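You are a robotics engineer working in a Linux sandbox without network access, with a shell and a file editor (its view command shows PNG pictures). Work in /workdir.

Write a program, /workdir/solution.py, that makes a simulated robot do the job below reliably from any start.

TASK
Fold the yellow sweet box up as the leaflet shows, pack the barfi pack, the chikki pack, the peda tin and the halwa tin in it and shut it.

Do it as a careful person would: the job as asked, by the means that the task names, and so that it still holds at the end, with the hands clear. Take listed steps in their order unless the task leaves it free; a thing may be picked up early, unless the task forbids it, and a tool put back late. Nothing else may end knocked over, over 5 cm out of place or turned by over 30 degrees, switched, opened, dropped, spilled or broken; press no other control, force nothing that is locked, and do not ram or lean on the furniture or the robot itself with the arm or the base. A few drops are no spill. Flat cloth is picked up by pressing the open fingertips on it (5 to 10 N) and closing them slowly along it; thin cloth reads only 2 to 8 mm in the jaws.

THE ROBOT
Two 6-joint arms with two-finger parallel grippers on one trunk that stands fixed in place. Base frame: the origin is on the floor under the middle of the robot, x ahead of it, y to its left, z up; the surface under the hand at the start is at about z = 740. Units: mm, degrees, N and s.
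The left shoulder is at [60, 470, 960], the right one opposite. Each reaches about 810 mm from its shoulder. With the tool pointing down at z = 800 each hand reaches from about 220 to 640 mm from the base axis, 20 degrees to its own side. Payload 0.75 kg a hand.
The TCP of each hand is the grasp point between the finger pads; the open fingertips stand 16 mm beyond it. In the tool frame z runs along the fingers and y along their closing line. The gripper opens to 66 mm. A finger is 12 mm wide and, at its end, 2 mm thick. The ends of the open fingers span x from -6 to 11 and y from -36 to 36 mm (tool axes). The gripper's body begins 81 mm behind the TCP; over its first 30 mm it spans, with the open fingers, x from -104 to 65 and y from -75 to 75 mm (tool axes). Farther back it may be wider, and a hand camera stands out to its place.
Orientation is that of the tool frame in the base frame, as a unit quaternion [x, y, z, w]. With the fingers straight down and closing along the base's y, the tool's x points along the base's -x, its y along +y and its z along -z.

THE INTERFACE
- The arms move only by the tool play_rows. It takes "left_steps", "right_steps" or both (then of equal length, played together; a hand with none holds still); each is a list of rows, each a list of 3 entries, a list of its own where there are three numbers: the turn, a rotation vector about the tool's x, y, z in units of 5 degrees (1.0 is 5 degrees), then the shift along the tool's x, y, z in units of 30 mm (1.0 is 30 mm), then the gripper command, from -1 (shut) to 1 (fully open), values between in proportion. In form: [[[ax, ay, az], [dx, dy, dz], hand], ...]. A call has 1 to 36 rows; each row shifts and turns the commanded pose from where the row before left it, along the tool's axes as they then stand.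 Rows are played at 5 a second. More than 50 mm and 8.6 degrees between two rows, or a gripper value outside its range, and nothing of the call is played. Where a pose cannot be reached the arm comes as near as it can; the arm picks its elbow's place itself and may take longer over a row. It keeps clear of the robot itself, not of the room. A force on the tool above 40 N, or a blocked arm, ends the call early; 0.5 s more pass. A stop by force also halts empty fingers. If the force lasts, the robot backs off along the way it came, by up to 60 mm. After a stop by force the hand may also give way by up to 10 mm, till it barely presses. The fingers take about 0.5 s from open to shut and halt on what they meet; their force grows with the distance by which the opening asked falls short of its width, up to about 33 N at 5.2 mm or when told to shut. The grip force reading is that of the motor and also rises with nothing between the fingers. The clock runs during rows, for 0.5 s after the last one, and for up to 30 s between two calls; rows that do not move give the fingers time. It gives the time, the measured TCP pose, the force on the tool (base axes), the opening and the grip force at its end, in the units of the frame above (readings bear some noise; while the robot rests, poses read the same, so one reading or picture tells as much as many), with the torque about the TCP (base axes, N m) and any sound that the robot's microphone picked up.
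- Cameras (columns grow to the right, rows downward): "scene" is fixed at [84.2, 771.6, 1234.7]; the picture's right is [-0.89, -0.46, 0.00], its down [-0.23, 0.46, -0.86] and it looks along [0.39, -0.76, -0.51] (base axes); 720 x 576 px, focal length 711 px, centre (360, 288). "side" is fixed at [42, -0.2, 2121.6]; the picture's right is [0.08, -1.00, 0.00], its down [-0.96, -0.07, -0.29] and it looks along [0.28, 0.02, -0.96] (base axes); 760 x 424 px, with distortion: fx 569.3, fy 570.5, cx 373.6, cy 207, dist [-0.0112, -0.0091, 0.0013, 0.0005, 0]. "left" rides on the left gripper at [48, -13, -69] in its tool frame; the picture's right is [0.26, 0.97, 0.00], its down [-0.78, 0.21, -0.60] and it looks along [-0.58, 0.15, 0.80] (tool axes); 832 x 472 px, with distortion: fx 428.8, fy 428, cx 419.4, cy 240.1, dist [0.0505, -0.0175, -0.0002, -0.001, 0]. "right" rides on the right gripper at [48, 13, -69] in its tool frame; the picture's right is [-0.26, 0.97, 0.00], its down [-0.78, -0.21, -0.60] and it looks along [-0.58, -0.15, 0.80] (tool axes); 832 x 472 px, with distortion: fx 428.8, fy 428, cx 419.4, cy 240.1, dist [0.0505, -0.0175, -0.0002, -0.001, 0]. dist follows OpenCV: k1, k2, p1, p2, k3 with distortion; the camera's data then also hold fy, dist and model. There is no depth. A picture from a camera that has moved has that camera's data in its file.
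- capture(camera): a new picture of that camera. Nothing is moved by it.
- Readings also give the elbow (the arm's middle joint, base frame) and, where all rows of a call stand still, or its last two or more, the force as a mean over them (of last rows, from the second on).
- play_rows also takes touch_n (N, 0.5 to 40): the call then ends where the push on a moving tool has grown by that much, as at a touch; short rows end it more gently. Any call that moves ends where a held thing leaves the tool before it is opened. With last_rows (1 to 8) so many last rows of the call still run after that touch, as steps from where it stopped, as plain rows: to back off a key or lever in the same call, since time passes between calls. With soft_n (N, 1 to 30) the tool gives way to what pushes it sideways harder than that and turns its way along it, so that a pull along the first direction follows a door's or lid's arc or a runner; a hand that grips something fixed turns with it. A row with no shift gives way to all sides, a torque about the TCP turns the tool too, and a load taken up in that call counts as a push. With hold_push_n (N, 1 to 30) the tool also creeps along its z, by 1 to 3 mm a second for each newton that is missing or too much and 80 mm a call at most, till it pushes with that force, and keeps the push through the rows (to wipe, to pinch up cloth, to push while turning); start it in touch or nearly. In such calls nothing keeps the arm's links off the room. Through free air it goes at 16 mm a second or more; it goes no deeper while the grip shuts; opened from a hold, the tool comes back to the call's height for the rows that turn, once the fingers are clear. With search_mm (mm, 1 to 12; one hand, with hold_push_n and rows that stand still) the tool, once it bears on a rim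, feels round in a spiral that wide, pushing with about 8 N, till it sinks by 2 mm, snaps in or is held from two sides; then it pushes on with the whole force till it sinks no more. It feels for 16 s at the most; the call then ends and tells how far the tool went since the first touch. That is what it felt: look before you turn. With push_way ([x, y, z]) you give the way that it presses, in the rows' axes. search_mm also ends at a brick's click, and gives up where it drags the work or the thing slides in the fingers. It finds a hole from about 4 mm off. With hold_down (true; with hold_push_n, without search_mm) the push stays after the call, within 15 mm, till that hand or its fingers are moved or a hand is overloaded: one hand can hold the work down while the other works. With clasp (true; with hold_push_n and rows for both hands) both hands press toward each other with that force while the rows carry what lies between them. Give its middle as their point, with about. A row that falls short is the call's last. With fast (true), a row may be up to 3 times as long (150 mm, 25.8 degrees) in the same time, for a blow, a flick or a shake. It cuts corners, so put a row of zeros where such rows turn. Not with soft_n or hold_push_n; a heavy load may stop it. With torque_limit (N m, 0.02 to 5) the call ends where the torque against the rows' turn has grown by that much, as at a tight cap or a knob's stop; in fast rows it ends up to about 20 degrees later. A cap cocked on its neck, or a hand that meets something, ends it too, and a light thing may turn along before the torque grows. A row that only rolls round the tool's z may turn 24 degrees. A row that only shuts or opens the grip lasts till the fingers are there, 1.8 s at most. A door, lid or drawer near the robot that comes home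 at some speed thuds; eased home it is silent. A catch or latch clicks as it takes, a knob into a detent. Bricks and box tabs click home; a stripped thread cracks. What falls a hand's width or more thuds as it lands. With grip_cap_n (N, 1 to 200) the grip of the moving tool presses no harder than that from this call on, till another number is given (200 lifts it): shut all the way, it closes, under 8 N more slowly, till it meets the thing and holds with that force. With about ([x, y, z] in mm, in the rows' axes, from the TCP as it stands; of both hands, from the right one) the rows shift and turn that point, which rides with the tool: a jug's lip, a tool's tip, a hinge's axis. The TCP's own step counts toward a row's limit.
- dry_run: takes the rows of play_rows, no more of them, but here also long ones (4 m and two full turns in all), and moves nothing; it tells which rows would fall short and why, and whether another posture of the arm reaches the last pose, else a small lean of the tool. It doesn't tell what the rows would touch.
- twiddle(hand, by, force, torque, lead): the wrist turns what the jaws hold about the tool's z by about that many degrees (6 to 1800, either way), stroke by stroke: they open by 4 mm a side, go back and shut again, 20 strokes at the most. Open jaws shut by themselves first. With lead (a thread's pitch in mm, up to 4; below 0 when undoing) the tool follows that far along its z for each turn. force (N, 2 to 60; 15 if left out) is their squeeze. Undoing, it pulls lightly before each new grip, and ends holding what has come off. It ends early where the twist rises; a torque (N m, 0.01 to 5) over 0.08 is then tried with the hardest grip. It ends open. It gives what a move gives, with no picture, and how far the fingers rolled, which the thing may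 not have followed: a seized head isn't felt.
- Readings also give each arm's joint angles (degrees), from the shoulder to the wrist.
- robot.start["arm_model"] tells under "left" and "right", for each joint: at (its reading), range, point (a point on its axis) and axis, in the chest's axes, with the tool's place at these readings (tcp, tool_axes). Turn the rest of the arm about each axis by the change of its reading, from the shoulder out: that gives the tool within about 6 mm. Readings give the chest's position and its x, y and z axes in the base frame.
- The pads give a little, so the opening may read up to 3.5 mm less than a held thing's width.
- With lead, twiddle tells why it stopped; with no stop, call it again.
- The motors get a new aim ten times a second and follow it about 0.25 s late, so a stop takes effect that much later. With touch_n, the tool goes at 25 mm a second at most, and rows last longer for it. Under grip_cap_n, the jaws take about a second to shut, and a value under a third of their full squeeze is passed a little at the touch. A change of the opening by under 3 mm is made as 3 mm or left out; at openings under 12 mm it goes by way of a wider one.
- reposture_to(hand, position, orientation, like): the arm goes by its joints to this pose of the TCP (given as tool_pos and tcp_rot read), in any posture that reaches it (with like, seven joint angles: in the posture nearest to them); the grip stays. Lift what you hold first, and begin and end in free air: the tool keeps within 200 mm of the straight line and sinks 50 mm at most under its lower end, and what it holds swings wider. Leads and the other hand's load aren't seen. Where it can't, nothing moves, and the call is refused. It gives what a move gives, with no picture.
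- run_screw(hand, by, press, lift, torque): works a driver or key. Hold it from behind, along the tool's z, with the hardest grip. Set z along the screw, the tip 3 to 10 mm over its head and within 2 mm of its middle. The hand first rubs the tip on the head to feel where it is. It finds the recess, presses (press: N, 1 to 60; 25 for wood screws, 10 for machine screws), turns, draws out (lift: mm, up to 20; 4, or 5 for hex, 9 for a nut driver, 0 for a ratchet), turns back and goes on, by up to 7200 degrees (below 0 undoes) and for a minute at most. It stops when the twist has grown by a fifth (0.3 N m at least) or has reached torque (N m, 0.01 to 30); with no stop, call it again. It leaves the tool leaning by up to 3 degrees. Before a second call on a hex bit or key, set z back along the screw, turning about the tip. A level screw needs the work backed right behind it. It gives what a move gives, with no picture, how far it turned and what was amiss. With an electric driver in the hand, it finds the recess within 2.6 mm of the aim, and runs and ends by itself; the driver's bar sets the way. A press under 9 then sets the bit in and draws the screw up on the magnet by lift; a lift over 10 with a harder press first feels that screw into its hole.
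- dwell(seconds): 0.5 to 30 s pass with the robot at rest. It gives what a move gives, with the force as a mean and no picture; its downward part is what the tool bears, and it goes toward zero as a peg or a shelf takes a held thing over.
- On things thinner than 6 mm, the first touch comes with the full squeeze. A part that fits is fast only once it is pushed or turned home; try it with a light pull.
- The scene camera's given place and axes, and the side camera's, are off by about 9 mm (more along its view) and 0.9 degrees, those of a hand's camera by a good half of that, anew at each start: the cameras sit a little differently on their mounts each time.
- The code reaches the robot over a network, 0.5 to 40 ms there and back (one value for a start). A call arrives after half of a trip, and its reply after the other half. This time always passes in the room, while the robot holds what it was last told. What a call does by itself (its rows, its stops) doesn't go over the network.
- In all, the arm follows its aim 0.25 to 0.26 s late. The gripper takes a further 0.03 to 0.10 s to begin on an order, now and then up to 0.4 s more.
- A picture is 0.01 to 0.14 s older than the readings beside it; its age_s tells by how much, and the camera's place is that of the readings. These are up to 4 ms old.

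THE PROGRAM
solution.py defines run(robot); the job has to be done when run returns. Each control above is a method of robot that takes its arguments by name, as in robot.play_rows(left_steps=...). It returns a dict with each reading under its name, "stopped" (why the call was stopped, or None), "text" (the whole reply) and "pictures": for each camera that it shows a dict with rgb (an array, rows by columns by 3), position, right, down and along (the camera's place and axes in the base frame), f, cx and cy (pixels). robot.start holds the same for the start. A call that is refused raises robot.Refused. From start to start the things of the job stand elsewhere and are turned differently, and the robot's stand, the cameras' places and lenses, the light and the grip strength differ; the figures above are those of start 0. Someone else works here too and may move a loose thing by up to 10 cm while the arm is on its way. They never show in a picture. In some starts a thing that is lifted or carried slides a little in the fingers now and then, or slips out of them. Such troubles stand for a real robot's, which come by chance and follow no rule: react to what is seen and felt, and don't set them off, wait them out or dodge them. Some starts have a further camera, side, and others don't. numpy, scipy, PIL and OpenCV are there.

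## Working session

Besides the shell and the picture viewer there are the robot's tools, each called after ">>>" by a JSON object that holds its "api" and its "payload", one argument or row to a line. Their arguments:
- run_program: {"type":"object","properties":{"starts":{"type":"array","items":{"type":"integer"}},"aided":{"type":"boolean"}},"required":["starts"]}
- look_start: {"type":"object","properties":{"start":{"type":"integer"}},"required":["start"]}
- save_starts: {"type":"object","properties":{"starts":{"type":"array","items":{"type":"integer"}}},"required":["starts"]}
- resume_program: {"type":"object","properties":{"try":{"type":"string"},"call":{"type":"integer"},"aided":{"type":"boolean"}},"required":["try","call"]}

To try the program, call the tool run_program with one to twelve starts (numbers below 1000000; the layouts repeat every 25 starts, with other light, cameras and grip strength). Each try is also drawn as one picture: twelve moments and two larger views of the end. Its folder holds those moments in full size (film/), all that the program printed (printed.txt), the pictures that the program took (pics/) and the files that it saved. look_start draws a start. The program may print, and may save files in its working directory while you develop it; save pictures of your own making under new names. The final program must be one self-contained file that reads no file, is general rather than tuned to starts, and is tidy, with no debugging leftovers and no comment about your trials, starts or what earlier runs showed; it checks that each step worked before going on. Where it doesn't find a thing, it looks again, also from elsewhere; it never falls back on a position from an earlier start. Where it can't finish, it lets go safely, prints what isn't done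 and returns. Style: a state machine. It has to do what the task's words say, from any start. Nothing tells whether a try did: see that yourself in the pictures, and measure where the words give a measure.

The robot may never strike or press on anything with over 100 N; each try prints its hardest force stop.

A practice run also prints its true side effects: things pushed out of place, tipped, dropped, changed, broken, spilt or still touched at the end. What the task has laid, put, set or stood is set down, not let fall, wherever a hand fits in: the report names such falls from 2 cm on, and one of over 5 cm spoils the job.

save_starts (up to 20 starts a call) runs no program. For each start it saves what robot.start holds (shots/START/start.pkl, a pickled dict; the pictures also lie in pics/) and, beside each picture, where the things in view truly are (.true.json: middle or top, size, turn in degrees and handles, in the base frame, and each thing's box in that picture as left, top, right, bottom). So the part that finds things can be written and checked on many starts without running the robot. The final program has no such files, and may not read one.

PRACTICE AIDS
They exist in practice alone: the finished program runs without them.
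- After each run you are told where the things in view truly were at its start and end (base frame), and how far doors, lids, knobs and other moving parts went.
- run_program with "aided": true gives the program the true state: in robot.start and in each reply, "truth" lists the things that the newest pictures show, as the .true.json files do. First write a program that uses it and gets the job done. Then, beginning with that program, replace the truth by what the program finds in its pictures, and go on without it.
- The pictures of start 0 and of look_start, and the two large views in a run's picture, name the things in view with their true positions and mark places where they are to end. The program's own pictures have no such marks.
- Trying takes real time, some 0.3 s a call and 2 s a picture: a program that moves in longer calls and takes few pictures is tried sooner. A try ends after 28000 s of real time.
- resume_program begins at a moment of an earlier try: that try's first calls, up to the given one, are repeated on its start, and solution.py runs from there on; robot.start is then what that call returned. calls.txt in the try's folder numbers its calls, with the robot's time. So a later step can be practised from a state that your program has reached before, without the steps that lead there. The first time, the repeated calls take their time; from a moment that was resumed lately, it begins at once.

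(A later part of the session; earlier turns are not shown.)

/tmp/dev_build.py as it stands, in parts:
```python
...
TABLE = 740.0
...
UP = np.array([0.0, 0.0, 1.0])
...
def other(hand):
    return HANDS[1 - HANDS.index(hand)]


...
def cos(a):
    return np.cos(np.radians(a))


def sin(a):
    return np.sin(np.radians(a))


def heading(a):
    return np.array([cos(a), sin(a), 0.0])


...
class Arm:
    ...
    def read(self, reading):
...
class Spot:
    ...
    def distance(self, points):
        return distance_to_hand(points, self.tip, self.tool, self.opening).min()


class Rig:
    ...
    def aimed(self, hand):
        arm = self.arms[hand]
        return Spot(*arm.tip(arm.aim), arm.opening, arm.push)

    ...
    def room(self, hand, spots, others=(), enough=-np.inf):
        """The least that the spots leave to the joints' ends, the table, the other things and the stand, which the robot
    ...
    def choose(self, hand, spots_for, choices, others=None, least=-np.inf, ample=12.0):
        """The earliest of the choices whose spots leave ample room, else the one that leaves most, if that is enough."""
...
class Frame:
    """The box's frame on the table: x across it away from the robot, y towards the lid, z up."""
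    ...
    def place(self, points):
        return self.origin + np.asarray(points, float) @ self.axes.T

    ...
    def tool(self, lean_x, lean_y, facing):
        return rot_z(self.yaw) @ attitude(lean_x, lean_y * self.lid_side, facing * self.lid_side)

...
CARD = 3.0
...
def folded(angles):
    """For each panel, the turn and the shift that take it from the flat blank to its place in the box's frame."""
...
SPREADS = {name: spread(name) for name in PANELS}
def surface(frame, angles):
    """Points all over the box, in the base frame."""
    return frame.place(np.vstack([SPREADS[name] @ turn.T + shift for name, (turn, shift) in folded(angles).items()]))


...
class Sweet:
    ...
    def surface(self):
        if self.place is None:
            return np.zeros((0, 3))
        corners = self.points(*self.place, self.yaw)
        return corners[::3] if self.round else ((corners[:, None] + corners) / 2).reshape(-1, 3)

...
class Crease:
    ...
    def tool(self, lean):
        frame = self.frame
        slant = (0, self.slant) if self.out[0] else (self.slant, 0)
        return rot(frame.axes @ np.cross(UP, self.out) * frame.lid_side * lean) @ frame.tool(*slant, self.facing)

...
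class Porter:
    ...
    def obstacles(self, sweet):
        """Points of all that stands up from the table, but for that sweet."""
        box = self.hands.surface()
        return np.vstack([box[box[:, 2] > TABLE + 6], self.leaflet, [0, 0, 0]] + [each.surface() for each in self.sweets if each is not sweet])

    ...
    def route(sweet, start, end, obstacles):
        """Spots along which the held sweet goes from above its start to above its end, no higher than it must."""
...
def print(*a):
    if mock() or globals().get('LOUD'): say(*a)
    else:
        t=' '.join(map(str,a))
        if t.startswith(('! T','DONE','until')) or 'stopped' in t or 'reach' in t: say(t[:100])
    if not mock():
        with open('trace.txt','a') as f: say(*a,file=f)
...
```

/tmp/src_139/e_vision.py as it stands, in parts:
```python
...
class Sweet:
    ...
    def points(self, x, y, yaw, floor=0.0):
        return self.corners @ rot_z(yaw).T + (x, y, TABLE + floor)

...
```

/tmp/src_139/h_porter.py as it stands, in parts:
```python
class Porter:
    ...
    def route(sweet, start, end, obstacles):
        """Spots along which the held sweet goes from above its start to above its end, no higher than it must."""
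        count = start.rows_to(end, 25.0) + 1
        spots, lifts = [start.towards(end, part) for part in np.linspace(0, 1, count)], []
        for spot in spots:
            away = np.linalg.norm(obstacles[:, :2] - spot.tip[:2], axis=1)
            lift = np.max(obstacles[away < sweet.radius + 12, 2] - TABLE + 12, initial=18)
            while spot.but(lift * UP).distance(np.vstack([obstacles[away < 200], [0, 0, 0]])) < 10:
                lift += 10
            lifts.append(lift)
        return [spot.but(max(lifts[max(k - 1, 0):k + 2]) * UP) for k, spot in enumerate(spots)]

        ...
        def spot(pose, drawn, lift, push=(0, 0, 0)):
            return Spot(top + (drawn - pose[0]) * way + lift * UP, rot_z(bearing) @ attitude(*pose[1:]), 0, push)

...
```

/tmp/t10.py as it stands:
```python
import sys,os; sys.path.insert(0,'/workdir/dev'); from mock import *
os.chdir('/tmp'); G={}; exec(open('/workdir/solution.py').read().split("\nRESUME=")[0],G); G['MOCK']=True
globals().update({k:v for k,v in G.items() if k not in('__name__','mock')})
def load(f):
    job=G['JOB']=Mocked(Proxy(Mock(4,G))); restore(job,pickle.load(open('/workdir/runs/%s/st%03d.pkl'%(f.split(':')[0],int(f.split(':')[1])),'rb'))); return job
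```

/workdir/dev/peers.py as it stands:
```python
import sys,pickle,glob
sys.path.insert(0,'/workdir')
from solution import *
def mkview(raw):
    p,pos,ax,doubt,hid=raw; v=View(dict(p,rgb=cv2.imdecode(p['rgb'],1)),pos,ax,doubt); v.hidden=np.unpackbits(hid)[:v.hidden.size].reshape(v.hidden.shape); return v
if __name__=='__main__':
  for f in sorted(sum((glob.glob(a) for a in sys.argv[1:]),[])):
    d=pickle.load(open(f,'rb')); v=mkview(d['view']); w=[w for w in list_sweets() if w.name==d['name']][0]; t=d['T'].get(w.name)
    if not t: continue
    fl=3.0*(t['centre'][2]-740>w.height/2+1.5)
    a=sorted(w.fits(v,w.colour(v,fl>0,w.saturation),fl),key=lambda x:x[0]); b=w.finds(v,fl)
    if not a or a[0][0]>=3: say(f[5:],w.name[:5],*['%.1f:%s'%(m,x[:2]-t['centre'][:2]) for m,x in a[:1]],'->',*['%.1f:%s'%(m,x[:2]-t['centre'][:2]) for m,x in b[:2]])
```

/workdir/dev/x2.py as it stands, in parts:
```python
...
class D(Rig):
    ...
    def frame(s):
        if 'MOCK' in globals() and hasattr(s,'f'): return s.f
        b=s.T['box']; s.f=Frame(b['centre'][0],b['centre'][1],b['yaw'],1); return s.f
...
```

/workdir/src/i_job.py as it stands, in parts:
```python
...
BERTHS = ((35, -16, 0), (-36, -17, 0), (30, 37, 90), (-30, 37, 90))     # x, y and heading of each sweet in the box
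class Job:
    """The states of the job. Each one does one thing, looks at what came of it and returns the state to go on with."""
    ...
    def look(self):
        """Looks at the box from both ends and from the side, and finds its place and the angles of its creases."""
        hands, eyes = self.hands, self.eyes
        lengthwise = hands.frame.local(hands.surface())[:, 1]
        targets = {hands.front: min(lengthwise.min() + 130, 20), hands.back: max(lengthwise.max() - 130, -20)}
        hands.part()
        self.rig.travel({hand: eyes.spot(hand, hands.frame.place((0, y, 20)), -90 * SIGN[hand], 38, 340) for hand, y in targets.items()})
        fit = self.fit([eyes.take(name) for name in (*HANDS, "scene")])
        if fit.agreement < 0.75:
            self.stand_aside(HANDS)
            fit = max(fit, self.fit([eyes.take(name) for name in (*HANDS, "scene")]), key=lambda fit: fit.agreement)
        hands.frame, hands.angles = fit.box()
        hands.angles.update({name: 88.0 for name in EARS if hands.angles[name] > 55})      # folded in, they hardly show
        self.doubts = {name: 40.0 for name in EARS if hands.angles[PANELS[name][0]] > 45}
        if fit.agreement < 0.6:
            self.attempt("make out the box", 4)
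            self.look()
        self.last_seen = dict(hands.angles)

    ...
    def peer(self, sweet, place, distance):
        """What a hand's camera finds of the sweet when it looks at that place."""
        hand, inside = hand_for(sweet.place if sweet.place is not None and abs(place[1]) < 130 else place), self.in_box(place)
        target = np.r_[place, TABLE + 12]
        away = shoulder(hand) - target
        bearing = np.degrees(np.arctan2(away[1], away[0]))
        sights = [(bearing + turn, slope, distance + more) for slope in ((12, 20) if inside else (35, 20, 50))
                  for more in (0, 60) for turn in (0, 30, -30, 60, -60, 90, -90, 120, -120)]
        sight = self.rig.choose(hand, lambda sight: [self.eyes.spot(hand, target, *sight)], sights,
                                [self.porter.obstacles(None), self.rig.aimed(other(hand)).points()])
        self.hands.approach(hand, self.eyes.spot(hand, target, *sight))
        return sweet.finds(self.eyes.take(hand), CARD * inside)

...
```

```bash
cd /workdir; cat > /tmp/t20.py <<'E'
exec(open('/tmp/t10.py').read())
for f in ('143_start122:375','143_start122:399'):
    job=load(f); H=job.hands; print(f,H.frame.origin,H.frame.yaw,{k:round(v) for k,v in H.angles.items()})
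    w=job.sweets[0]
    if f.endswith('399'): w.place=np.array([350.,-301.])
    print(w.name,w.place,w.yaw,w.radius,w.height,w.width)
    T=job.rig.robot.T; print({k:(T[k]['centre'],T[k].get('yaw')) for k in T if 'barfi' in k or k=='box'})
    x,y,turn=BERTHS[0]; fr=H.frame
    plan=job.porter.plan(w,[(fr.place((x,y,0))[:2],fr.yaw+turn)],[(a,0) for a in (0,-8,8,-16,16,-24,24)],CARD)
    if not plan: print('no plan'); continue
    s,e,_,_=plan; ob=job.porter.obstacles(w)
    S=H.surface(); print('box extent',S.min(0),S.max(0))
    for n in ('lid','flap'):
        turn,shift=folded(H.angles)[n]; P=fr.place(SPREADS[n]@turn.T+shift); print(n,P.min(0)-[0,0,740],P.max(0)-[0,0,740])
    print('start',s.tip,s.tool[:,2],s.tool[:,0])
    for p in job.porter.route(w,s,e,ob): print(p.tip-[0,0,740],round(p.distance(ob)))
E
python3 /tmp/t20.py
```

```text
143_start122:375 [371.5 -16.  740. ] -0.40432283640950273 {'front': 90, 'top': 90, 'inner': 90, 'back': 30, 'lid': 2, 'flap': 101, 'far side': 90, 'far front ear': 88, 'far back ear': 88, 'far wing': 92, 'near side': 87, 'near front ear': 88, 'near back ear': 88, 'near wing': 92}
barfi pack [ 353.4 -370.3] 133.64079805951937 38.01315561749642 22 44
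{'box': ([381.0, -28.0, 741.0], 13.0), 'barfi pack': ([377.0, -422.0, 751.0], -134.0)}
box extent [ 286.5 -245.   741.5] [455.1  56.2 868.7]
lid [ 292.7 -245.    27.1] [ 447.7 -131.2   97.7]
flap [ 297.8 -244.9   97.7] [ 441.8 -215.3  128.7]
start [ 353.4 -370.3  746. ] [ 0.  0. -1.] [-0.7  0.7  0. ]
[ 353.4 -370.3   24. ] 59
[ 357.  -345.7   24.2] 35
[ 360.5 -321.    64.4] 36
[ 364.1 -296.3  139.1] 49
[ 367.6 -271.7  147.5] 37
[ 371.1 -247.   147.7] 21
[ 374.7 -222.3  147.9] 22
[ 378.2 -197.6  148.1] 19
[ 381.8 -173.   148.3] 27
[ 385.3 -148.3  148.5] 47
[ 388.9 -123.6   85.4] 41
[392.4 -98.9  70.3] 24
[395.9 -74.3  70.5] 28
[399.5 -49.6  70.7] 27
[403.  -24.9  73.3] 44
[406.6  -0.3  73.5] 32
143_start122:399 [371.1  -0.1 740. ] -0.19122886122217758 {'front': 90, 'top': 90, 'inner': 90, 'back': 32, 'lid': 0, 'flap': 101, 'far side': 89, 'far front ear': 88, 'far back ear': 88, 'far wing': 92, 'near side': 87, 'near front ear': 88, 'near back ear': 88, 'near wing': 92}
barfi pack [ 350. -301.] 133.77425492092874 38.01315561749642 22 44
{'box': ([381.0, -28.0, 741.0], 13.0), 'barfi pack': ([377.0, -422.0, 751.0], -134.0)}
box extent [ 286.2 -228.   741.5] [454.5  71.8 870. ]
lid [ 293.3 -228.    28.5] [ 447.8 -114.7   99. ]
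flap [ 298.4 -228.    99. ] [ 442.4 -198.9  130. ]
start [ 349.5 -300.5  746. ] [-0.1  0.1 -1. ] [ 0.7 -0.7 -0.1]
[ 349.5 -300.5   24. ] 20
[ 351.6 -288.8  117.2] 46
[ 353.8 -277.1  128.2] 44
[ 355.9 -265.4  140.2] 44
[ 358.  -253.6  148.5] 42
[ 360.1 -241.9  148.6] 35
[ 362.3 -230.2  148.7] 28
[ 364.4 -218.5  148.9] 22
[ 366.5 -206.8  149. ] 20
[ 368.6 -195.1  149.1] 18
[ 370.8 -183.4  149.2] 20
[ 372.9 -171.7  149.3] 25
[ 375.  -159.9  149.4] 33
[ 377.1 -148.2  149.5] 41
[ 379.3 -136.5   92.2] 21
[ 381.4 -124.8   92.3] 26
[ 383.5 -113.1   80.7] 17
[ 385.6 -101.4   74.9] 24
[387.8 -89.7  70.9] 36
[389.9 -77.9  71. ] 31
[392.  -66.2  71.1] 25
[394.1 -54.5  71.2] 22
[396.3 -42.8  71.3] 23
[398.4 -31.1  71.4] 28
[400.5 -19.4  71.5] 35
[402.6  -7.7  73.3] 46
[404.8   4.   73.4] 42
[406.9  15.8  73.5] 32
```

```bash
cd /workdir; grep -v '!call' runs/143_start122/trace.txt | sed -n '/fold_back/,/^375/p' | cut -c1-220; for d in runs/143_start* ; do echo $d; grep -o 'fl=[-0-9]*([-0-9]*)\|fl=[-0-9]*' $d/trace.txt | tr '\n' ' '; echo; done; sed -n 1,175p src/e_vision.py
```

```text
251 == fold_back t=644
261 look 0.98 [400 56 0] e-2.2,-1.4,0.4 to=90(87) in=90(92) ffe=90(90) fbe=73(88) nfe=90(90)
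275 look 0.98 [400 56 0] e-2.0,-1.3,0.5 fl=25(27)
283 top ba=84 li=6 fl=1 w2.2 [ -9. -13. -10.] room 19 (-10, 180)
292 look 0.98 [400 56 1] e-2.1,-1.5,-0.4 ba=4(4) fl=100(60) nbe=116(85)
292 == fold_wings t=748
306 look 0.93 [401 58 2] e-1.3,-0.7,0.2 fbe=76(89) nbe=83(85) nw=29(30)
320 look 0.93 [400 58 2] e-2.4,-1.8,-0.1 fw=15(16) nbe=97(85)
351 look 0.94 [400 59 2] e-2.0,-0.8,-0.2 fw=93(93) nbe=89(85) nw=92(92)
351 == raise_lid t=903
361 look 0.93 [371 -16 0] e-1.7,-0.4,0.2 to=90(84) in=90(95) fbe=81(89)
375 look 0.98 [371 -16 -0] e-1.5,-0.0,-0.4 ba=30(33) fbe=79(89) nbe=95(85)
runs/143_start119
fl=25(26) fl=1 fl=60(59) fl=90(86) 
runs/143_start120
fl=28(27) fl=0 fl=60(60) fl=90(87) 
runs/143_start121
fl=28(27) fl=1 fl=60(59) fl=90(86) 
runs/143_start122
fl=25(27) fl=1 fl=100(60) fl=115(60) 
runs/143_start123
fl=28(27) fl=1 fl=60(59) fl=90(87) 
runs/143_start124
fl=28(28) fl=1 fl=60(60) fl=121(86) 


# ---------------------------------------------------------------- pictures

class View:
    """A picture freed of lens distortion, where it was taken from, and which of its parts are hidden."""

    def __init__(self, picture, position, axes, doubt):
        self.position, self.axes = position, axes
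        self.doubt = np.repeat(doubt, 3)        # of its place (mm) and its axes (degrees)
        self.focal = np.array([picture["f"], picture.get("fy", picture["f"])])
        self.centre = np.array([picture["cx"], picture["cy"]])
        lens = np.array([[self.focal[0], 0, self.centre[0]], [0, self.focal[1], self.centre[1]], [0, 0, 1]])
        distortion = np.array(picture.get("dist", np.zeros(5)), float)
        self.rgb = cv2.GaussianBlur(cv2.undistort(picture["rgb"], lens, distortion).astype(np.float32), (0, 0), 0.8)
        red, green, blue = cv2.split(self.rgb)
        self.chroma = np.minimum(red, 1.25 * green) - blue
        self.yellow = (self.chroma > 0.42 * self.rgb.max(2) + 3).astype(np.uint8)
        inside = cv2.undistort(np.full(red.shape, 255, np.uint8), lens, distortion)
        self.hidden = cv2.dilate((inside < 250).astype(np.uint8), np.ones((5, 5)))

    def pose(self, error):
        return self.position + error[:3], rot(error[3:]) @ self.axes

    def project(self, points, error=np.zeros(6)):
        position, axes = self.pose(error)
        seen = (points - position) @ axes
        return seen[:, :2] / np.maximum(seen[:, 2:], 5.0) * self.focal + self.centre

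    def ground(self, pixels, height):
        """Where the rays through these pixels meet the level at that height above the table."""
        rays = np.c_[(pixels - self.centre) / self.focal, np.ones(len(pixels))] @ self.axes.T
        return self.position + rays * ((TABLE + height - self.position[2]) / np.minimum(rays[:, 2], -0.02))[:, None]

    def hide(self, points, margin):
        ahead = points[(points - self.position) @ self.axes[:, 2] > 5]
        if len(ahead) > 2:
            hull = cv2.convexHull(self.project(ahead).astype(np.int32))
            cv2.fillConvexPoly(self.hidden, hull, 1)
            cv2.polylines(self.hidden, [hull], True, 1, 2 * margin)


def sample(image, pixels, outside):
    x, y = (np.atleast_2d(pixels[..., k]).astype(np.float32) for k in (0, 1))
    return cv2.remap(image, x, y, cv2.INTER_LINEAR, borderValue=outside).reshape(pixels.shape[:-1])


class Rims:
    """Points along the outlines of the base, of its two slots and of the other panels."""

    def __init__(self, step):
        outlines = [panel[3] for panel in PANELS.values()]
        rims = [rim(outline, step) for outline in outlines[:1] + [SLOT, mirrored(SLOT)] + outlines[1:]]
        counts = [len(points) for points in rims]
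        self.points = np.vstack(rims)
        self.panel = np.repeat([0, 0] + list(range(len(PANELS))), counts)
        self.loops = np.split(np.arange(len(self.points)), np.cumsum(counts)[:-1])
        self.next = np.concatenate([np.roll(loop, -1) for loop in self.loops])

    def placed(self, frame, angles):
        """The points, and the normals of their panels, in the base frame."""
        turns, shifts = (np.array(part)[self.panel] for part in zip(*folded(angles).values()))
        return frame.place(np.einsum("nij,nj->ni", turns, self.points) + shifts), turns[:, :, 2] @ frame.axes.T

    def draw(self, pixels, shape):
        mask = np.zeros(shape, np.uint8)
        for k, loop in enumerate(self.loops):
            cv2.fillPoly(mask, [np.round(pixels[loop] * 8).astype(np.int32)], int(k not in (1, 2)), shift=3)
        return mask


COARSE, FINE = Rims(40.0), Rims(4.0)
# The angles to search for each kind of crease: folded further, a panel lies within the outline of the others.
RANGES = {"front": (-3, 93), "top": (-3, 95), "inner": (-3, 135), "back": (-3, 93), "lid": (-3, 95), "flap": (-3, 105),
          "side": (-3, 98), "ear": (-50, 95), "wing": (-3, 103)}


class Fit:
    """Fits the box's place and angles, and the cameras' errors, to the yellow outlines in some views."""

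    def __init__(self, views, frame, angles, frame_doubt, angle_doubts):
        self.views, self.lid_side = views, frame.lid_side
        self.prior = np.r_[frame.origin[:2], frame.yaw, [angles.get(name, 0.0) for name in CREASES], np.zeros(6 * len(views))]
        self.doubt = np.concatenate([frame_doubt, [angle_doubts.get(name, 0.01) for name in CREASES]]
                                    + [view.doubt for view in views])
        self.values = self.prior.copy()
        self.first_view = 3 + len(CREASES)
        self.ranges = np.vstack([[(-np.inf, np.inf)] * 3, [RANGES[name.split()[-1]] for name in CREASES], [(-np.inf, np.inf)] * 6 * len(views)])
        self.small = [((view.yellow[2::4, 2::4] > 0), view.hidden[2::4, 2::4] == 0) for view in views]
        self.information, self.agreement = None, 0.0

    def box(self, values=None):
        values = self.values if values is None else values
        return Frame(*values[:3], self.lid_side), dict(zip(CREASES, values[3:]))

    def pixels(self, rims, values):
        """In each view, the outlines of those faces that the panels turn to it."""
        points, normals = rims.placed(*self.box(values))
        for view, error in zip(self.views, values[self.first_view:].reshape(-1, 6)):
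            facing = np.sign(((view.position - points) * normals).sum(1, keepdims=True))
            yield view.project(points + CARD / 2 * facing * normals, error)

    def cost(self, values):
        cost = 3 * np.sum(((values - self.prior) / self.doubt) ** 2)
        for pixels, (yellow, free) in zip(self.pixels(COARSE, values), self.small):
            drawn = COARSE.draw((pixels - 2) / 4, yellow.shape) > 0
            cost += np.count_nonzero(drawn & free & ~yellow) - np.count_nonzero(drawn & yellow)
        return cost

    def search(self):
        """Bring the areas to overlap, one doubtful value after the other, in ever smaller steps."""
        loose = np.flatnonzero(self.doubt > 3.5)
        best = self.cost(self.values)
        for scale, counts in ((0.5, range(-5, 6)), (0.5, (-1, 1)), (0.25, (-2, -1, 1, 2)), (0.25, (-1, 1)), (0.1, (-2, -1, 1, 2)),
                              (0.1, (-1, 1)), (0.04, (-2, -1, 1, 2))):
            for k in loose:
                start = self.values.copy()
                for count in counts:
                    trial = start.copy()
                    trial[k] += count * scale * self.doubt[k]
                    cost = self.cost(trial) if self.ranges[k, 0] < trial[k] < self.ranges[k, 1] else np.inf
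                    if cost < best:
                        best, self.values = cost, trial
        return best

    def edges(self, view, pixels, reach):
        """For the points on the drawn outline: their numbers, their normals, their distances to the outline seen (nan: none),
        and whether the picture bears them out."""
        tangent = pixels[FINE.next] - pixels
        length = np.linalg.norm(tangent, axis=1)
        normal = tangent[:, ::-1] * (1, -1) / np.maximum(length, 1e-6)[:, None]
        middle = pixels + tangent / 2
        drawn = FINE.draw(pixels, view.hidden.shape).astype(np.float32)
        before, after = (sample(drawn, middle + side * 2.5 * normal, 0.5) for side in (-1, 1))
        normal *= np.sign(before - after)[:, None]
        chosen = np.flatnonzero((np.abs(before - after) > 0.8) & (length > 0.7) & (length < 40)
                                & (sample(view.hidden, middle, 1) == 0))
        if not len(chosen):
            return chosen, normal[chosen], np.zeros(0), np.zeros(0, bool)
        steps = np.arange(-reach - 2, reach + 2.5)
        along = middle[chosen, None] + steps[:, None] * normal[chosen, None]
        chroma, yellow, hidden = sample(view.chroma, along, 0), sample(view.yellow, along, 0), sample(view.hidden, along, 1)
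        drop = chroma[:, :-2] - chroma[:, 2:]
        early, peak, late = drop[:, :-2], drop[:, 1:-1], drop[:, 2:]
        found = ((peak >= early) & (peak > late) & (chroma[:, 4:] < 0.55 * chroma[:, :-4] - 3)
                 & (yellow[:, :-4] > 0) & (hidden[:, 4:] == 0))
        offsets = np.where(found, steps[2:-2] + (late - early) / np.maximum(4 * peak - 2 * early - 2 * late, 1e-6), np.inf)
        nearest = offsets[np.arange(len(chosen)), np.abs(offsets).argmin(1)]
        borne_out = (np.abs(nearest) < 3) | (yellow[:, reach - 3] > yellow[:, reach + 6])
        return chosen, normal[chosen], np.where(np.isfinite(nearest), nearest, np.nan), borne_out

    def refine(self, reaches=(24, 16, 12, 8, 6, 4, 4)):
        """Draw the outlines onto the edges that are seen."""
        free = np.flatnonzero(self.doubt > 0.02)
        for reach in reaches:
            now = list(self.pixels(FINE, self.values))
            moved = [list(self.pixels(FINE, self.values + 0.01 * (np.arange(len(self.values)) == k))) for k in free]
            slopes, offsets, agreeing = [], [], 0
            for index, view in enumerate(self.views):
                chosen, normal, offset, borne_out = self.edges(view, now[index], reach)
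                agreeing += np.count_nonzero(borne_out)
                change = np.array([pixels[index] - now[index] for pixels in moved]) / 0.01
                slopes.append(((change[:, chosen] + change[:, FINE.next[chosen]]) / 2 * normal).sum(2).T)
                offsets.append(offset)
            slope, offset = np.vstack(slopes), np.concatenate(offsets)
            self.agreement = agreeing / max(len(offset), 40)
            slope, offset = slope[np.isfinite(offset)], offset[np.isfinite(offset)]
            step, firmness = np.zeros(len(free)), self.doubt[free] ** -2.0
            for _ in range(4):
                weights = 0.2 / (1 + ((offset - slope @ step) / (reach / 4)) ** 2) * min(1.0, 6 / reach)
                self.information = slope.T @ (slope * weights[:, None])
                step = np.linalg.solve(self.information + np.diag(firmness),
                                       slope.T @ (weights * offset) + firmness * (self.prior - self.values)[free])
            self.values[free] += step
        return self
```

```bash
cd /workdir; cat runs/143_start122/printed.txt | tail -20; grep -l 'carry >> stopped.*held thing' runs/1[0-4]*/trace.txt | while read f; do d=$(dirname $f); grep 'carry >> stopped.*held thing' $f | while read n rest; do echo "$d $n $(echo $rest | cut -c1-45) $(grep -A1 "^$n " $d/log.txt | tail -1)"; done; done; sed -n 385,390p runs/143_start122/calls.txt | cut -c1-200
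```

```text
236 seat >> stopped in row 1 (left hand): the held thing left the tool; the commanded pose is now th
387 carry >> stopped in row 9 (right hand): the held thing left the tool; the commanded pose is now 
! TROUBLE could not find the barfi pack
runs/118_start16 568 carry >> stopped in row 7 (right hand): the h       r e[ -33.1 -176.6  -47.2]
runs/132_start107 474 carry >> stopped in row 7 (right hand): the h       r e[ -94.5 -252.   -48.2]
runs/132_start107 502 carry >> stopped in row 11 (right hand): the        r e[ -46.4 -120.7  -25.6]
runs/138_start111 557 carry >> stopped in row 8 (left hand): the he       l e[ 73.6 -67.9  34.9]
runs/139_start117 521 carry >> stopped in row 6 (left hand): the he       l e[ 167.8 -234.3  -18.6]
runs/143_start121 564 carry >> stopped in row 5 (left hand): the he       l e[-54.8 284.4  13.9]
runs/143_start122 387 carry >> stopped in row 9 (right hand): the h       r e[-40.1 285.6  70.6]
runs/143_start124 92 carry >> stopped in row 5 (left hand): the he       l e[0.  0.1 0.7]
runs/143_start124 669 carry >> stopped in row 6 (right hand): the h       r e[  48.2 -207.7  -46.3]
runs/143_start124 697 carry >> stopped in row 6 (right hand): the h       r e[  40.4 -177.7  -46.2]
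385 992.7 s play_rows
386 995.7 s play_rows
387 998.7 s play_rows
388 1001.6 s play_rows
389 1002.5 s play_rows
390 1003.3 s reposture_to
```

```bash
cd /workdir; ls dev /tmp/*.py | head -80; grep -n "look.*pkl" -r dev/*.py /tmp/*.py | head
```

```text
/tmp/bench.py
/tmp/col.py
/tmp/dev_build.py
/tmp/f.py
/tmp/f_dbg.py
/tmp/f_keep.py
/tmp/geo.py
/tmp/h.py
/tmp/idx.py
/tmp/inb.py
/tmp/lf.py
/tmp/pv.py
/tmp/t.py
/tmp/t1.py
/tmp/t10.py
/tmp/t11.py
/tmp/t2.py
/tmp/t20.py
/tmp/t3.py
/tmp/t4.py
/tmp/t5.py
/tmp/t6.py
/tmp/t7.py
/tmp/t8.py
/tmp/t9.py
/tmp/tops.py

dev:
ag.py
base0.py
cam0.py
e0.py
e1.py
e10.py
e11.py
e12.py
e13.py
e14.py
e15.py
e16.py
e17.py
e18.py
e19.py
e2.py
e20.py
e21.py
e22.py
e23.py
e24.py
e25.py
e26.py
e27.py
e28.py
e29.py
e3.py
e30.py
e31.py
e4.py
e40.py
e41.py
e42.py
e43.py
e44.py
e45.py
e46.py
e47.py
e48.py
e49.py
e5.py
e50.py
e51.py
e6.py
e7.py
e8.py
e9.py
fit0.py
g.py
jfit.py
k0.py
kin.py
dev/ag.py:1:"""ag.py look.pkl...: agreement of the three fits and errors"""
dev/ov.py:1:"""ov.py scale look.pkl...: overlays of the fit started from the true angles"""
dev/x4.py:81:        pickle.dump(dict(before,views=[v.raw for v in views],T=T,fresh=R.fresh),open('look%03d.pkl'%R.n,'wb'))
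/tmp/dev_build.py:1966:        pickle.dump(dict(before,views=[v.raw for v in views],T=T,fresh=R.fresh),open('look%03d.pkl'%R.n,'wb'))
/tmp/t1.py:5:    for f in sorted(glob.glob(r+'/look*.pkl')):
/tmp/t2.py:4:    for f in sorted(glob.glob(r+'/look*.pkl')):
/tmp/t8.py:5:    for f in sorted(glob.glob(d+'/look*.pkl')):
```

```bash
cd /workdir; sed -n 175,267p src/e_vision.py; cat /tmp/pv.py; cat dev/ag.py; python3 /tmp/pv.py runs/143_start122/peer422.pkl runs/143_start122/peer477.pkl
```

```text
        return self


def find_leaflet(view):
    """Points all over the sloping leaflet, placed by the two large pictures at its foot; none if these are not seen."""
    _, _, stats, centres = cv2.connectedComponentsWithStats(view.yellow)
    marks = [(area, mark) for area, mark in zip(stats[:, 4], view.ground(centres, 43)) if 100 < area < 5000 and LEAFLET < mark[0] < 900]
    pairs = [(min(area, second_area), left, right) for (area, left), (second_area, right) in itertools.permutations(marks, 2)
             if 160 < left[1] - right[1] < 270 and abs(left[0] - right[0]) < 80]
    if not pairs:
        return np.zeros((0, 3))
    _, left, right = max(pairs, key=lambda pair: pair[0])
    across = left - right
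    upwards = cos(60) * np.cross(across, UP) + sin(60) * np.linalg.norm(across) * UP
    return np.array([right + a * across + u * upwards for a in np.linspace(-0.62, 1.57, 20) for u in np.linspace(-0.23, 1.23, 13)])


class Sweet:
    """A pack or a tin: its look, its size, and where it was last seen."""

    def __init__(self, name, hues, saturation, size):
        self.name, self.hues, self.saturation = name, hues, saturation
        length, width, height = self.length, self.width, self.height = size
        self.round = length == width
        self.radius = width / 2 if self.round else np.hypot(length, width) / 2
        self.place, self.yaw, self.held_by, self.viewed, self.packed = None, 0.0, None, False, False
        self.missed_at = np.zeros(2)        # where a hand that came to take it last failed to see it
        if self.round:
            ring = np.array([(cos(a), sin(a), 0) for a in range(0, 360, 10)])
            self.corners = np.vstack([ring * (width / 2 - 1), ring * (width / 2 - 2) + height * UP])
        else:
            self.corners = np.array([(x * length / 2, y * width / 2, z * height) for x in (-1, 1) for y in (-1, 1) for z in (0, 1)])

    def points(self, x, y, yaw, floor=0.0):
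        return self.corners @ rot_z(yaw).T + (x, y, TABLE + floor)

    def surface(self):
        if self.place is None:
            return np.zeros((0, 3))
        corners = self.points(*self.place, self.yaw)
        return corners[::3] if self.round else ((corners[:, None] + corners) / 2).reshape(-1, 3)

    def colour(self, view, on_card, purities):
        """The pixels of its colour; on the card, without the dark or thin patches that shade and blur give that hue."""
        hue, saturation, value = cv2.split(cv2.cvtColor(view.rgb, cv2.COLOR_RGB2HSV))
        low, high = self.hues
        mask = ((hue - low) % 360 < high - low) & (saturation > self.saturation + purities[0]) & (saturation * value > 8)
        strong = mask & (saturation > self.saturation + purities[1])
        if on_card:
            bright = mask & (value > 0.55 * cv2.dilate(cv2.erode(value * strong, np.ones((3, 3))), np.ones((81, 81))))
            mask = cv2.morphologyEx(bright.astype(np.uint8), cv2.MORPH_OPEN, np.ones((3, 3))) > 0
        return mask & (cv2.dilate(cv2.erode(strong.astype(np.uint8), np.ones((2, 2))), np.ones((9, 9))) > 0)

    def finds(self, view, floor=0.0):
        """Where it may be, best first. If nothing fits well, it tries paler colour, for shade and glare,
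        and then purer colour, for wood of a like hue behind it."""
        found = []
        for purities in ((0, 0.11), (-0.08, -0.02), (0.14, 0.17), (0.28, 0.31)):
            found += self.fits(view, self.colour(view, floor > 0, purities), floor)
            if min((miss for miss, _ in found), default=np.inf) < 3:
                break
        found.sort(key=lambda find: find[0])
        return [find for k, find in enumerate(found) if all(np.linalg.norm(find[1][:2] - pose[:2]) > 15 for _, pose in found[:k])]

    def fits(self, view, mask, floor):
        """For each patch of the mask: how badly its outline fits there (mm), and the x, y and yaw that fit best."""
        found = []
        ways = np.array([(cos(a), sin(a)) for a in range(0, 360, 10)])
        count, labels = cv2.connectedComponents(cv2.dilate(mask.astype(np.uint8), np.ones((9, 9))))
        for label in range(1, count):
            pixels = np.argwhere(mask & (labels == label))[:, ::-1]
            middle = view.ground((pixels.min(0) + pixels.max(0))[None] / 2, floor + self.height / 2)[0]
            scale = (middle - view.position) @ view.axes[:, 2] / view.focal[0]
            if not (180 < middle[0] < 850 and abs(middle[1]) < 620 and 150 < len(pixels) * scale ** 2 < 6000):
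                continue
            reach = (pixels @ ways.T).max(0) + 0.3
            open_ways = sample(view.hidden, pixels[(pixels @ ways.T).argmax(0)] + 3 * ways, 1) == 0

            def misses(pose):
                miss = ((view.project(self.points(*pose, floor)) @ ways.T).max(0) - reach) * scale
                return np.where(open_ways, miss, np.minimum(miss, 0) + 0.05 * miss)

            best = min((least_squares(misses, (*middle[:2], yaw), loss="soft_l1", max_nfev=15)
                        for yaw in ((0,) if self.round else range(0, 180, 30))), key=lambda solution: solution.cost)
            fill = len(pixels) / cv2.contourArea(cv2.convexHull(view.project(self.points(*best.x, floor)).astype(np.float32)))
            if fill > 0.15:
                found.append((np.sqrt(np.mean(best.fun ** 2)) + 6 * np.mean(~open_ways), best.x))
        return found


def list_sweets():
    return [Sweet("barfi pack", (80, 160), 0.19, (62, 44, 22)), Sweet("chikki pack", (-15, 11), 0.34, (62, 40, 20)),
            Sweet("peda tin", (205, 245), 0.29, (50, 50, 22)), Sweet("halwa tin", (11, 29), 0.44, (50, 50, 22))]
import sys,pickle
sys.path.insert(0,'/workdir'); sys.path.insert(0,'/workdir/dev')
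from solution import *
from peers import mkview
tiles=[]
for f in sys.argv[1:]:
    d=pickle.load(open(f,'rb')); v=mkview(d['view']); w=[w for w in list_sweets() if w.name==d['name']][0]; t=d['T'].get(w.name)
    fl=3.0*(t['centre'][2]-740>w.height/2+1.5)
    im=v.rgb.clip(0,255).astype(np.uint8); m=w.colour(v,fl>0,w.saturation)
    o=im.copy(); o[v.hidden>0]//=2; o[m]=(255,0,255)
    P=v.project(w.points(*t['centre'][:2],t['yaw'],fl)).astype(np.int32); cv2.polylines(o,[cv2.convexHull(P)],True,(0,255,255),1)
    tiles.append(np.hstack([im,o])); say(f,w.finds(v,fl))
cv2.imwrite('/workdir/v/pv.png',cv2.resize(np.vstack(tiles),None,fx=0.8,fy=0.8,interpolation=cv2.INTER_AREA)[:,:,::-1])
"""ag.py look.pkl...: agreement of the three fits and errors"""
exec(open('/workdir/dev/ov.py').read().split("if __name__")[0])
for f in sys.argv[1:]:
    d=pickle.load(open(f,'rb')); V=[unraw(r) for r in d['views']]; fr=Frame(*d['frame']); out=[]
    for fd,least in (((8,8,4),2.0),((20,20,8),20.0)):
        fit=Fit(V,fr,d['angles'],fd,{n:d['doubts'].get(n,least) for n in CREASES}); fit.search(); fit.refine()
        e={n[:9]:round(a-d['T'][tn(n,fr.lid_side)]['now']) for n,a in fit.box()[1].items() if tn(n,fr.lid_side) in d['fresh'] and abs(a-d['T'][tn(n,fr.lid_side)]['now'])>5 and 'ear' not in n}
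        out.append('%.2f %s'%(fit.agreement,' '.join('%s%+d'%x for x in e.items())))
    print(f[5:],' | '.join(out))Traceback (most recent call last):
  File "/tmp/pv.py", line 9, in <module>
    im=v.rgb.clip(0,255).astype(np.uint8); m=w.colour(v,fl>0,w.saturation)
                                             ~~~~~~~~^^^^^^^^^^^^^^^^^^^^^
  File "/workdir/solution.py", line 753, in colour
    mask = ((hue - low) % 360 < high - low) & (saturation > self.saturation + purities[0]) & (saturation * value > 8)
                                                                              ~~~~~~~~^^^
TypeError: 'float' object is not subscriptable
```

View /workdir/v/pv.png

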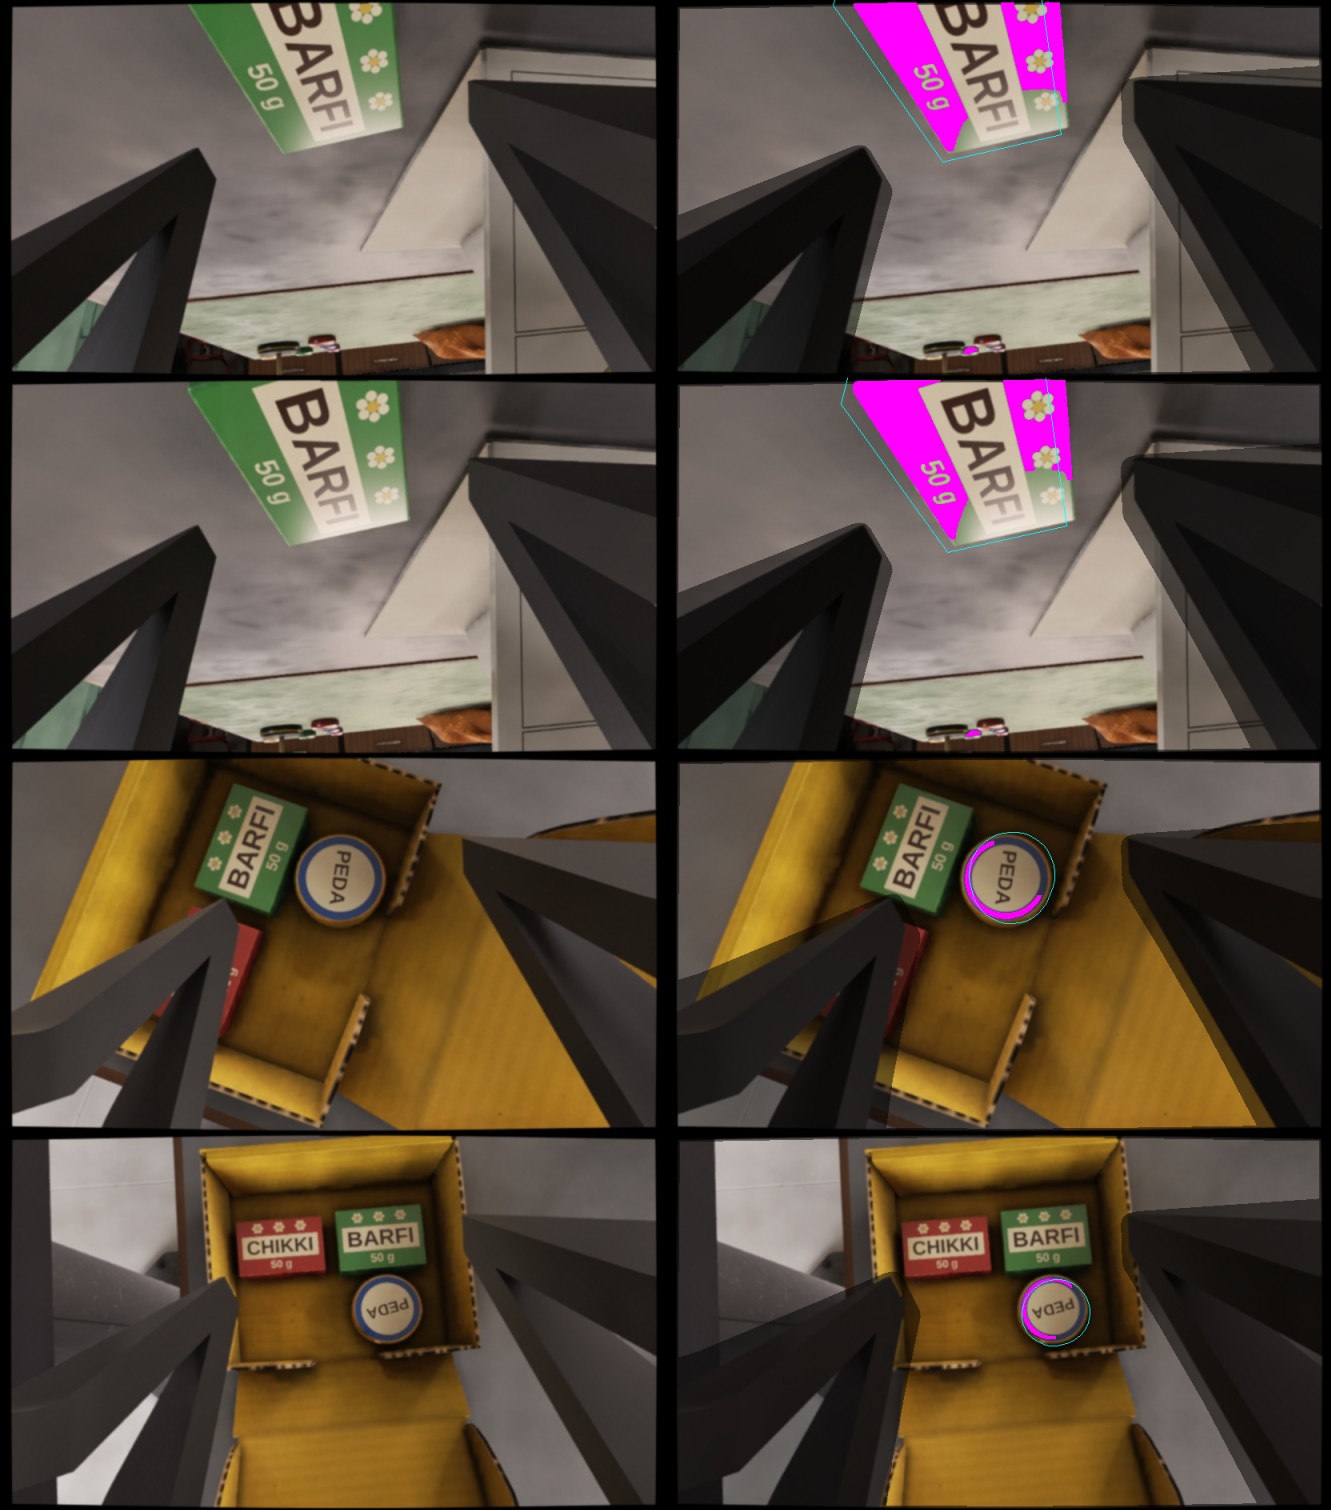

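```bash
cd /workdir; sed -i 's/w.colour(v,fl>0,w.saturation)/w.colour(v,fl>0,(0,0.11))/; s/fx=0.8,fy=0.8/fx=0.6,fy=0.6/' /tmp/pv.py; python3 /tmp/pv.py runs/143_start122/peer422.pkl runs/143_start122/peer477.pkl
```

```text
runs/143_start122/peer422.pkl [(np.float64(8.618909811588773), array([403.7,  14.6,  -2.5]))]
runs/143_start122/peer477.pkl [(np.float64(0.4537604667780429), array([404.8,  17.8, 178.5]))]
```

View /workdir/v/pv.png

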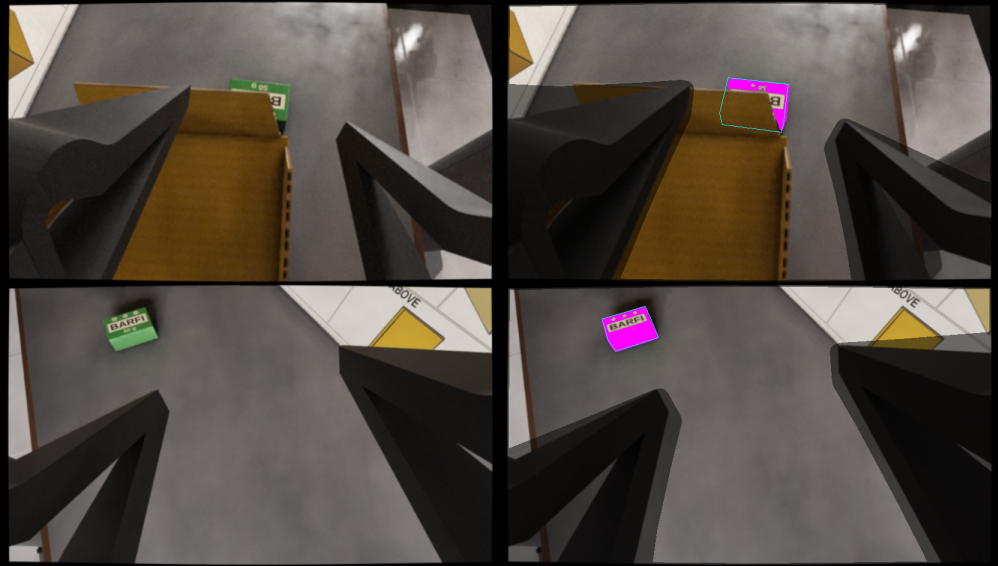

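```bash
cd /workdir; cat src/f_eyes.py | sed -n 1,60p; cat dev/ov.py | head -30
```

```text
class Eyes:
    """Takes pictures, and keeps what is known of the cameras' true places."""

    def __init__(self, rig):
        self.rig = rig
        self.mounts = {}
        for hand, arm in rig.arms.items():
            picture = rig.robot.start["pictures"][hand]
            self.mounts[hand] = (arm.read_tool.T @ (np.array(picture["position"]) - arm.read_tcp) + TO_TCP * UP,
                                 arm.read_tool.T @ camera_axes(picture))
        picture = rig.robot.start["pictures"]["scene"]
        self.scene = (np.array(picture["position"], float), camera_axes(picture))
        self.finger_margin = 45

    def camera(self, hand, q, errors=None):
        """Place and axes of a hand's camera at these joint readings."""
        arm = self.rig.arms[hand]
        errors = arm.errors if errors is None else errors
        wrist, tool = arm.wrist(q, errors)
        shift, axes = self.mounts[hand]
        return wrist + tool @ (shift + errors[6:9]), tool @ rot(errors[9:12]) @ axes

    def spot(self, hand, target, bearing, slope, distance, roll=0.0):
        """The spot from which the hand's camera, at that bearing and slope from the target, sees it beyond the fingers."""
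        shift, axes = self.mounts[hand]
        eye = target + distance * (sin(slope) * heading(bearing) + cos(slope) * UP)
        along, right = -sin(slope - 9) * heading(bearing) - cos(slope - 9) * UP, heading(bearing + 90)
        tool = rot(along * roll) @ np.array([right, np.cross(along, right), along]).T @ axes.T
        return Spot(eye - tool @ (shift - TO_TIP * UP), tool, 66)

    def survey(self, hand, frame, count):
        """Spots all over the flat blank with joint angles as unlike as may be, in the order of the wrist's roll."""
        spots = [self.spot(hand, frame.place((0, y, 0)), *sight) for y in (-60, 50, 160)
                 for sight in itertools.product(range(0, 360, 30), (16, 38, 60), (230, 320), (-18, 0, 18))]
        spots = [spot for spot in spots if spot.tip[2] > TABLE + 75 and SIGN[hand] * spot.tip[1] < 150
                 and (spot.points() @ (1, 0, -0.55)).max() < LEAFLET - 0.55 * TABLE - 30
                 and spot.points()[:, 0].min() > BENCH + 20 and self.rig.room(hand, [spot]) > 15]
        joints = np.array([self.rig.arms[hand].joints_for(spot.tip, spot.tool) for spot in spots])
        scaled, chosen = joints / joints.std(0), [int(joints[:, 5].argmin())]
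        while len(chosen) < count:
            chosen.append(int(np.linalg.norm(scaled[:, None] - scaled[chosen], axis=2).min(1).argmax()))
        return [spots[k] for k in sorted(chosen, key=lambda k: joints[k, 5])]

    def take(self, name, doubt=(1.0, 0.15)):
        return self.view(name, self.rig.robot.capture(camera=name)["pictures"][name], doubt)

    def view(self, name, picture, doubt):
        view = View(picture, *(self.camera(name, self.rig.arms[name].q) if name in HANDS else self.scene), doubt)
        ball = 42.0 * np.vstack([np.eye(3), -np.eye(3)])
        for hand, arm in self.rig.arms.items():
            spot = self.rig.actual(hand)
            for side in (-1, 1):
                for k in range(len(FINGER) - 1):
                    view.hide(spot.tip + finger_points(spot.opening, side, FINGER[k:k + 2]) @ spot.tool.T,
                              self.finger_margin if hand == name else 5)
            if hand != name:
                wrist, _, elbow, _ = forward(hand, arm.q + arm.errors[:6])
                for body in (spot.points()[48:], np.vstack([wrist + ball, elbow + ball]), np.vstack([elbow + ball, shoulder(hand) + ball])):
"""ov.py scale look.pkl...: overlays of the fit started from the true angles"""
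exec(open('/workdir/dev/lib.py').read())
TN={'front':'front wall','top':'wall top','inner':'inner wall','back':'back wall','lid':'lid','flap':'lid flap'}
def tn(n,ls):
    if n in TN: return TN[n]
    side,part=n.split(' ',1); return ('right ' if (side=='far')==(ls>0) else 'left ')+part.replace('wing','lid wing')
if __name__=='__main__':
  rows=[]
  for f in sys.argv[2:]:
    d=pickle.load(open(f,'rb')); V=[unraw(r) for r in d['views']]; fr=Frame(*d['frame'])
    fit=Fit(V,fr,d['angles'],(8,8,4),{n:d['doubts'].get(n,2.0) for n in CREASES}); fit.search(); fit.refine()
    print(f,round(fit.agreement,2),{n:(round(a),d['T'].get(tn(n,fr.lid_side),{}).get('now')) for n,a in fit.box()[1].items() if n in d['doubts'] or n in('back','lid','flap')})
    rows.append(np.hstack([overlay(fit,k)[:472] for k in (0,1)]))
  s=float(sys.argv[1]); cv2.imwrite('/workdir/v/m.png',cv2.resize(np.vstack(rows),None,fx=s,fy=s,interpolation=cv2.INTER_AREA))
```

```bash
cd /workdir; sed -n '/^411 /,/^417 /p' runs/143_start122/log.txt | cut -c1-150
python3 - <<'E'
import re
def sub(f,a,b):
    s=open(f).read(); assert s.count(a)==1,(f,a,s.count(a)); open(f,'w').write(s.replace(a,b))
sub('src/e_vision.py','"flap": (-3, 105)','"flap": (-3, 72)')
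sub('src/i_job.py','''      # folded in, they hardly show
''','''      # folded in, they hardly show
        if hands.angles["back"] + hands.angles["lid"] < 150:
            hands.angles["flap"] = min(hands.angles["flap"], 63.0)                         # a free flap springs back
''')
sub('src/h_porter.py','lift = np.max(obstacles[away < sweet.radius + 12, 2] - TABLE + 12, initial=18)','lift = np.max(1.08 * (obstacles[away < sweet.radius + 14, 2] - TABLE) + 9, initial=18)')
sub('src/i_job.py','''        sight = self.rig.choose(hand, lambda sight: [self.eyes.spot(hand, target, *sight)], sights,
                                [self.porter.obstacles(None), self.rig.aimed(other(hand)).points()])
''','''        box = self.hands.surface() - target
        box = box[box[:, 2] > 20]

        def blocked(sight):
            way = sin(sight[1]) * heading(sight[0]) + cos(sight[1]) * UP
            return not inside and bool(np.any(np.linalg.norm(np.cross(box, way), axis=1) < sweet.radius + 5))

        sight = self.rig.choose(hand, lambda sight: [self.eyes.spot(hand, target, *sight)], sorted(sights, key=blocked),
                                [self.porter.obstacles(None), self.rig.aimed(other(hand)).points()])
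''')
sub('src/i_job.py','for more in (0, 60) for turn in (0, 30, -30, 60, -60, 90, -90, 120, -120)]','for more in (0, 60) for turn in (0, 30, -30, 60, -60, 90, -90, 120, -120, 150, -150)]')
E
cat > /tmp/t21.py <<'E'
exec(open('/tmp/t10.py').read())
job=load('143_start122:420'); H=job.hands; H.angles['flap']=60; H.angles['lid']=2
w=job.sweets[0]; job.eyes.take=lambda *a:None
w.finds=lambda *a:[]
H.approach=lambda hand,spot:print(hand,spot.tip,spot.tool[:,2],job.rig.room(hand,[spot],[job.porter.obstacles(None)]))
Job.peer(job,w,w.place,200)
H.frame=Frame(370,-15,0,-1); H.angles['back']=31
for p in [(350,-290),(260,-200),(480,-200),(255,-15),(490,-15),(370,100),(370,-170),(370,-115)]:
    w.place=np.array(p,float); print(p,end=' '); Job.peer(job,w,w.place,200)
E
sh dev/mk.sh "STRICT=0"; python3 /tmp/t21.py
```

```text
411 play pack.carry l F[ 2  0 -1] w66 g0 r F[ -8 -12   0] w44 g10
      r e[-1.   0.7  6.2]
412 play pack.carry l F[ 2 -1  0] w66 g0 r F[-1 -2  3] w44 g10
      r e[-0.7 -0.5  3.1]
413 play pack.carry l F[ 2  0 -1] w66 g0 r F[-2 -3  2] w44 g11
      r e[-1.8  0.7 -3.2]
414 play pack.carry.release l F[ 2 -1 -2] w66 g0 r F[ 3  5 -5] w52 g0
      r e[-0.3 -0.8 -0.4]
415 play look.part.rise l F[ 2 -1 -1] w66 g0 r F[ -8 -12  -2] w52 g0
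      r e[-1.6 -1.2  3.3]
416 play pack.look.travel l F[0 2 2] w66 g0 r F[ 9  2 -2] w66 g0
417 play pack.look.travel l F[-1  2  2] w66 g0 r F[ 6  0 -2] w66 g0
left [392.8 111.2 882.2] [ 0.1 -0.9 -0.5] 38.45654625745866Traceback (most recent call last):
  File "/tmp/t21.py", line 9, in <module>
    w.place=np.array(p,float); print(p,end=' '); Job.peer(job,w,w.place,200)
                               ~~~~~^^^^^^^^^^^
TypeError: print() got an unexpected keyword argument 'end'
```

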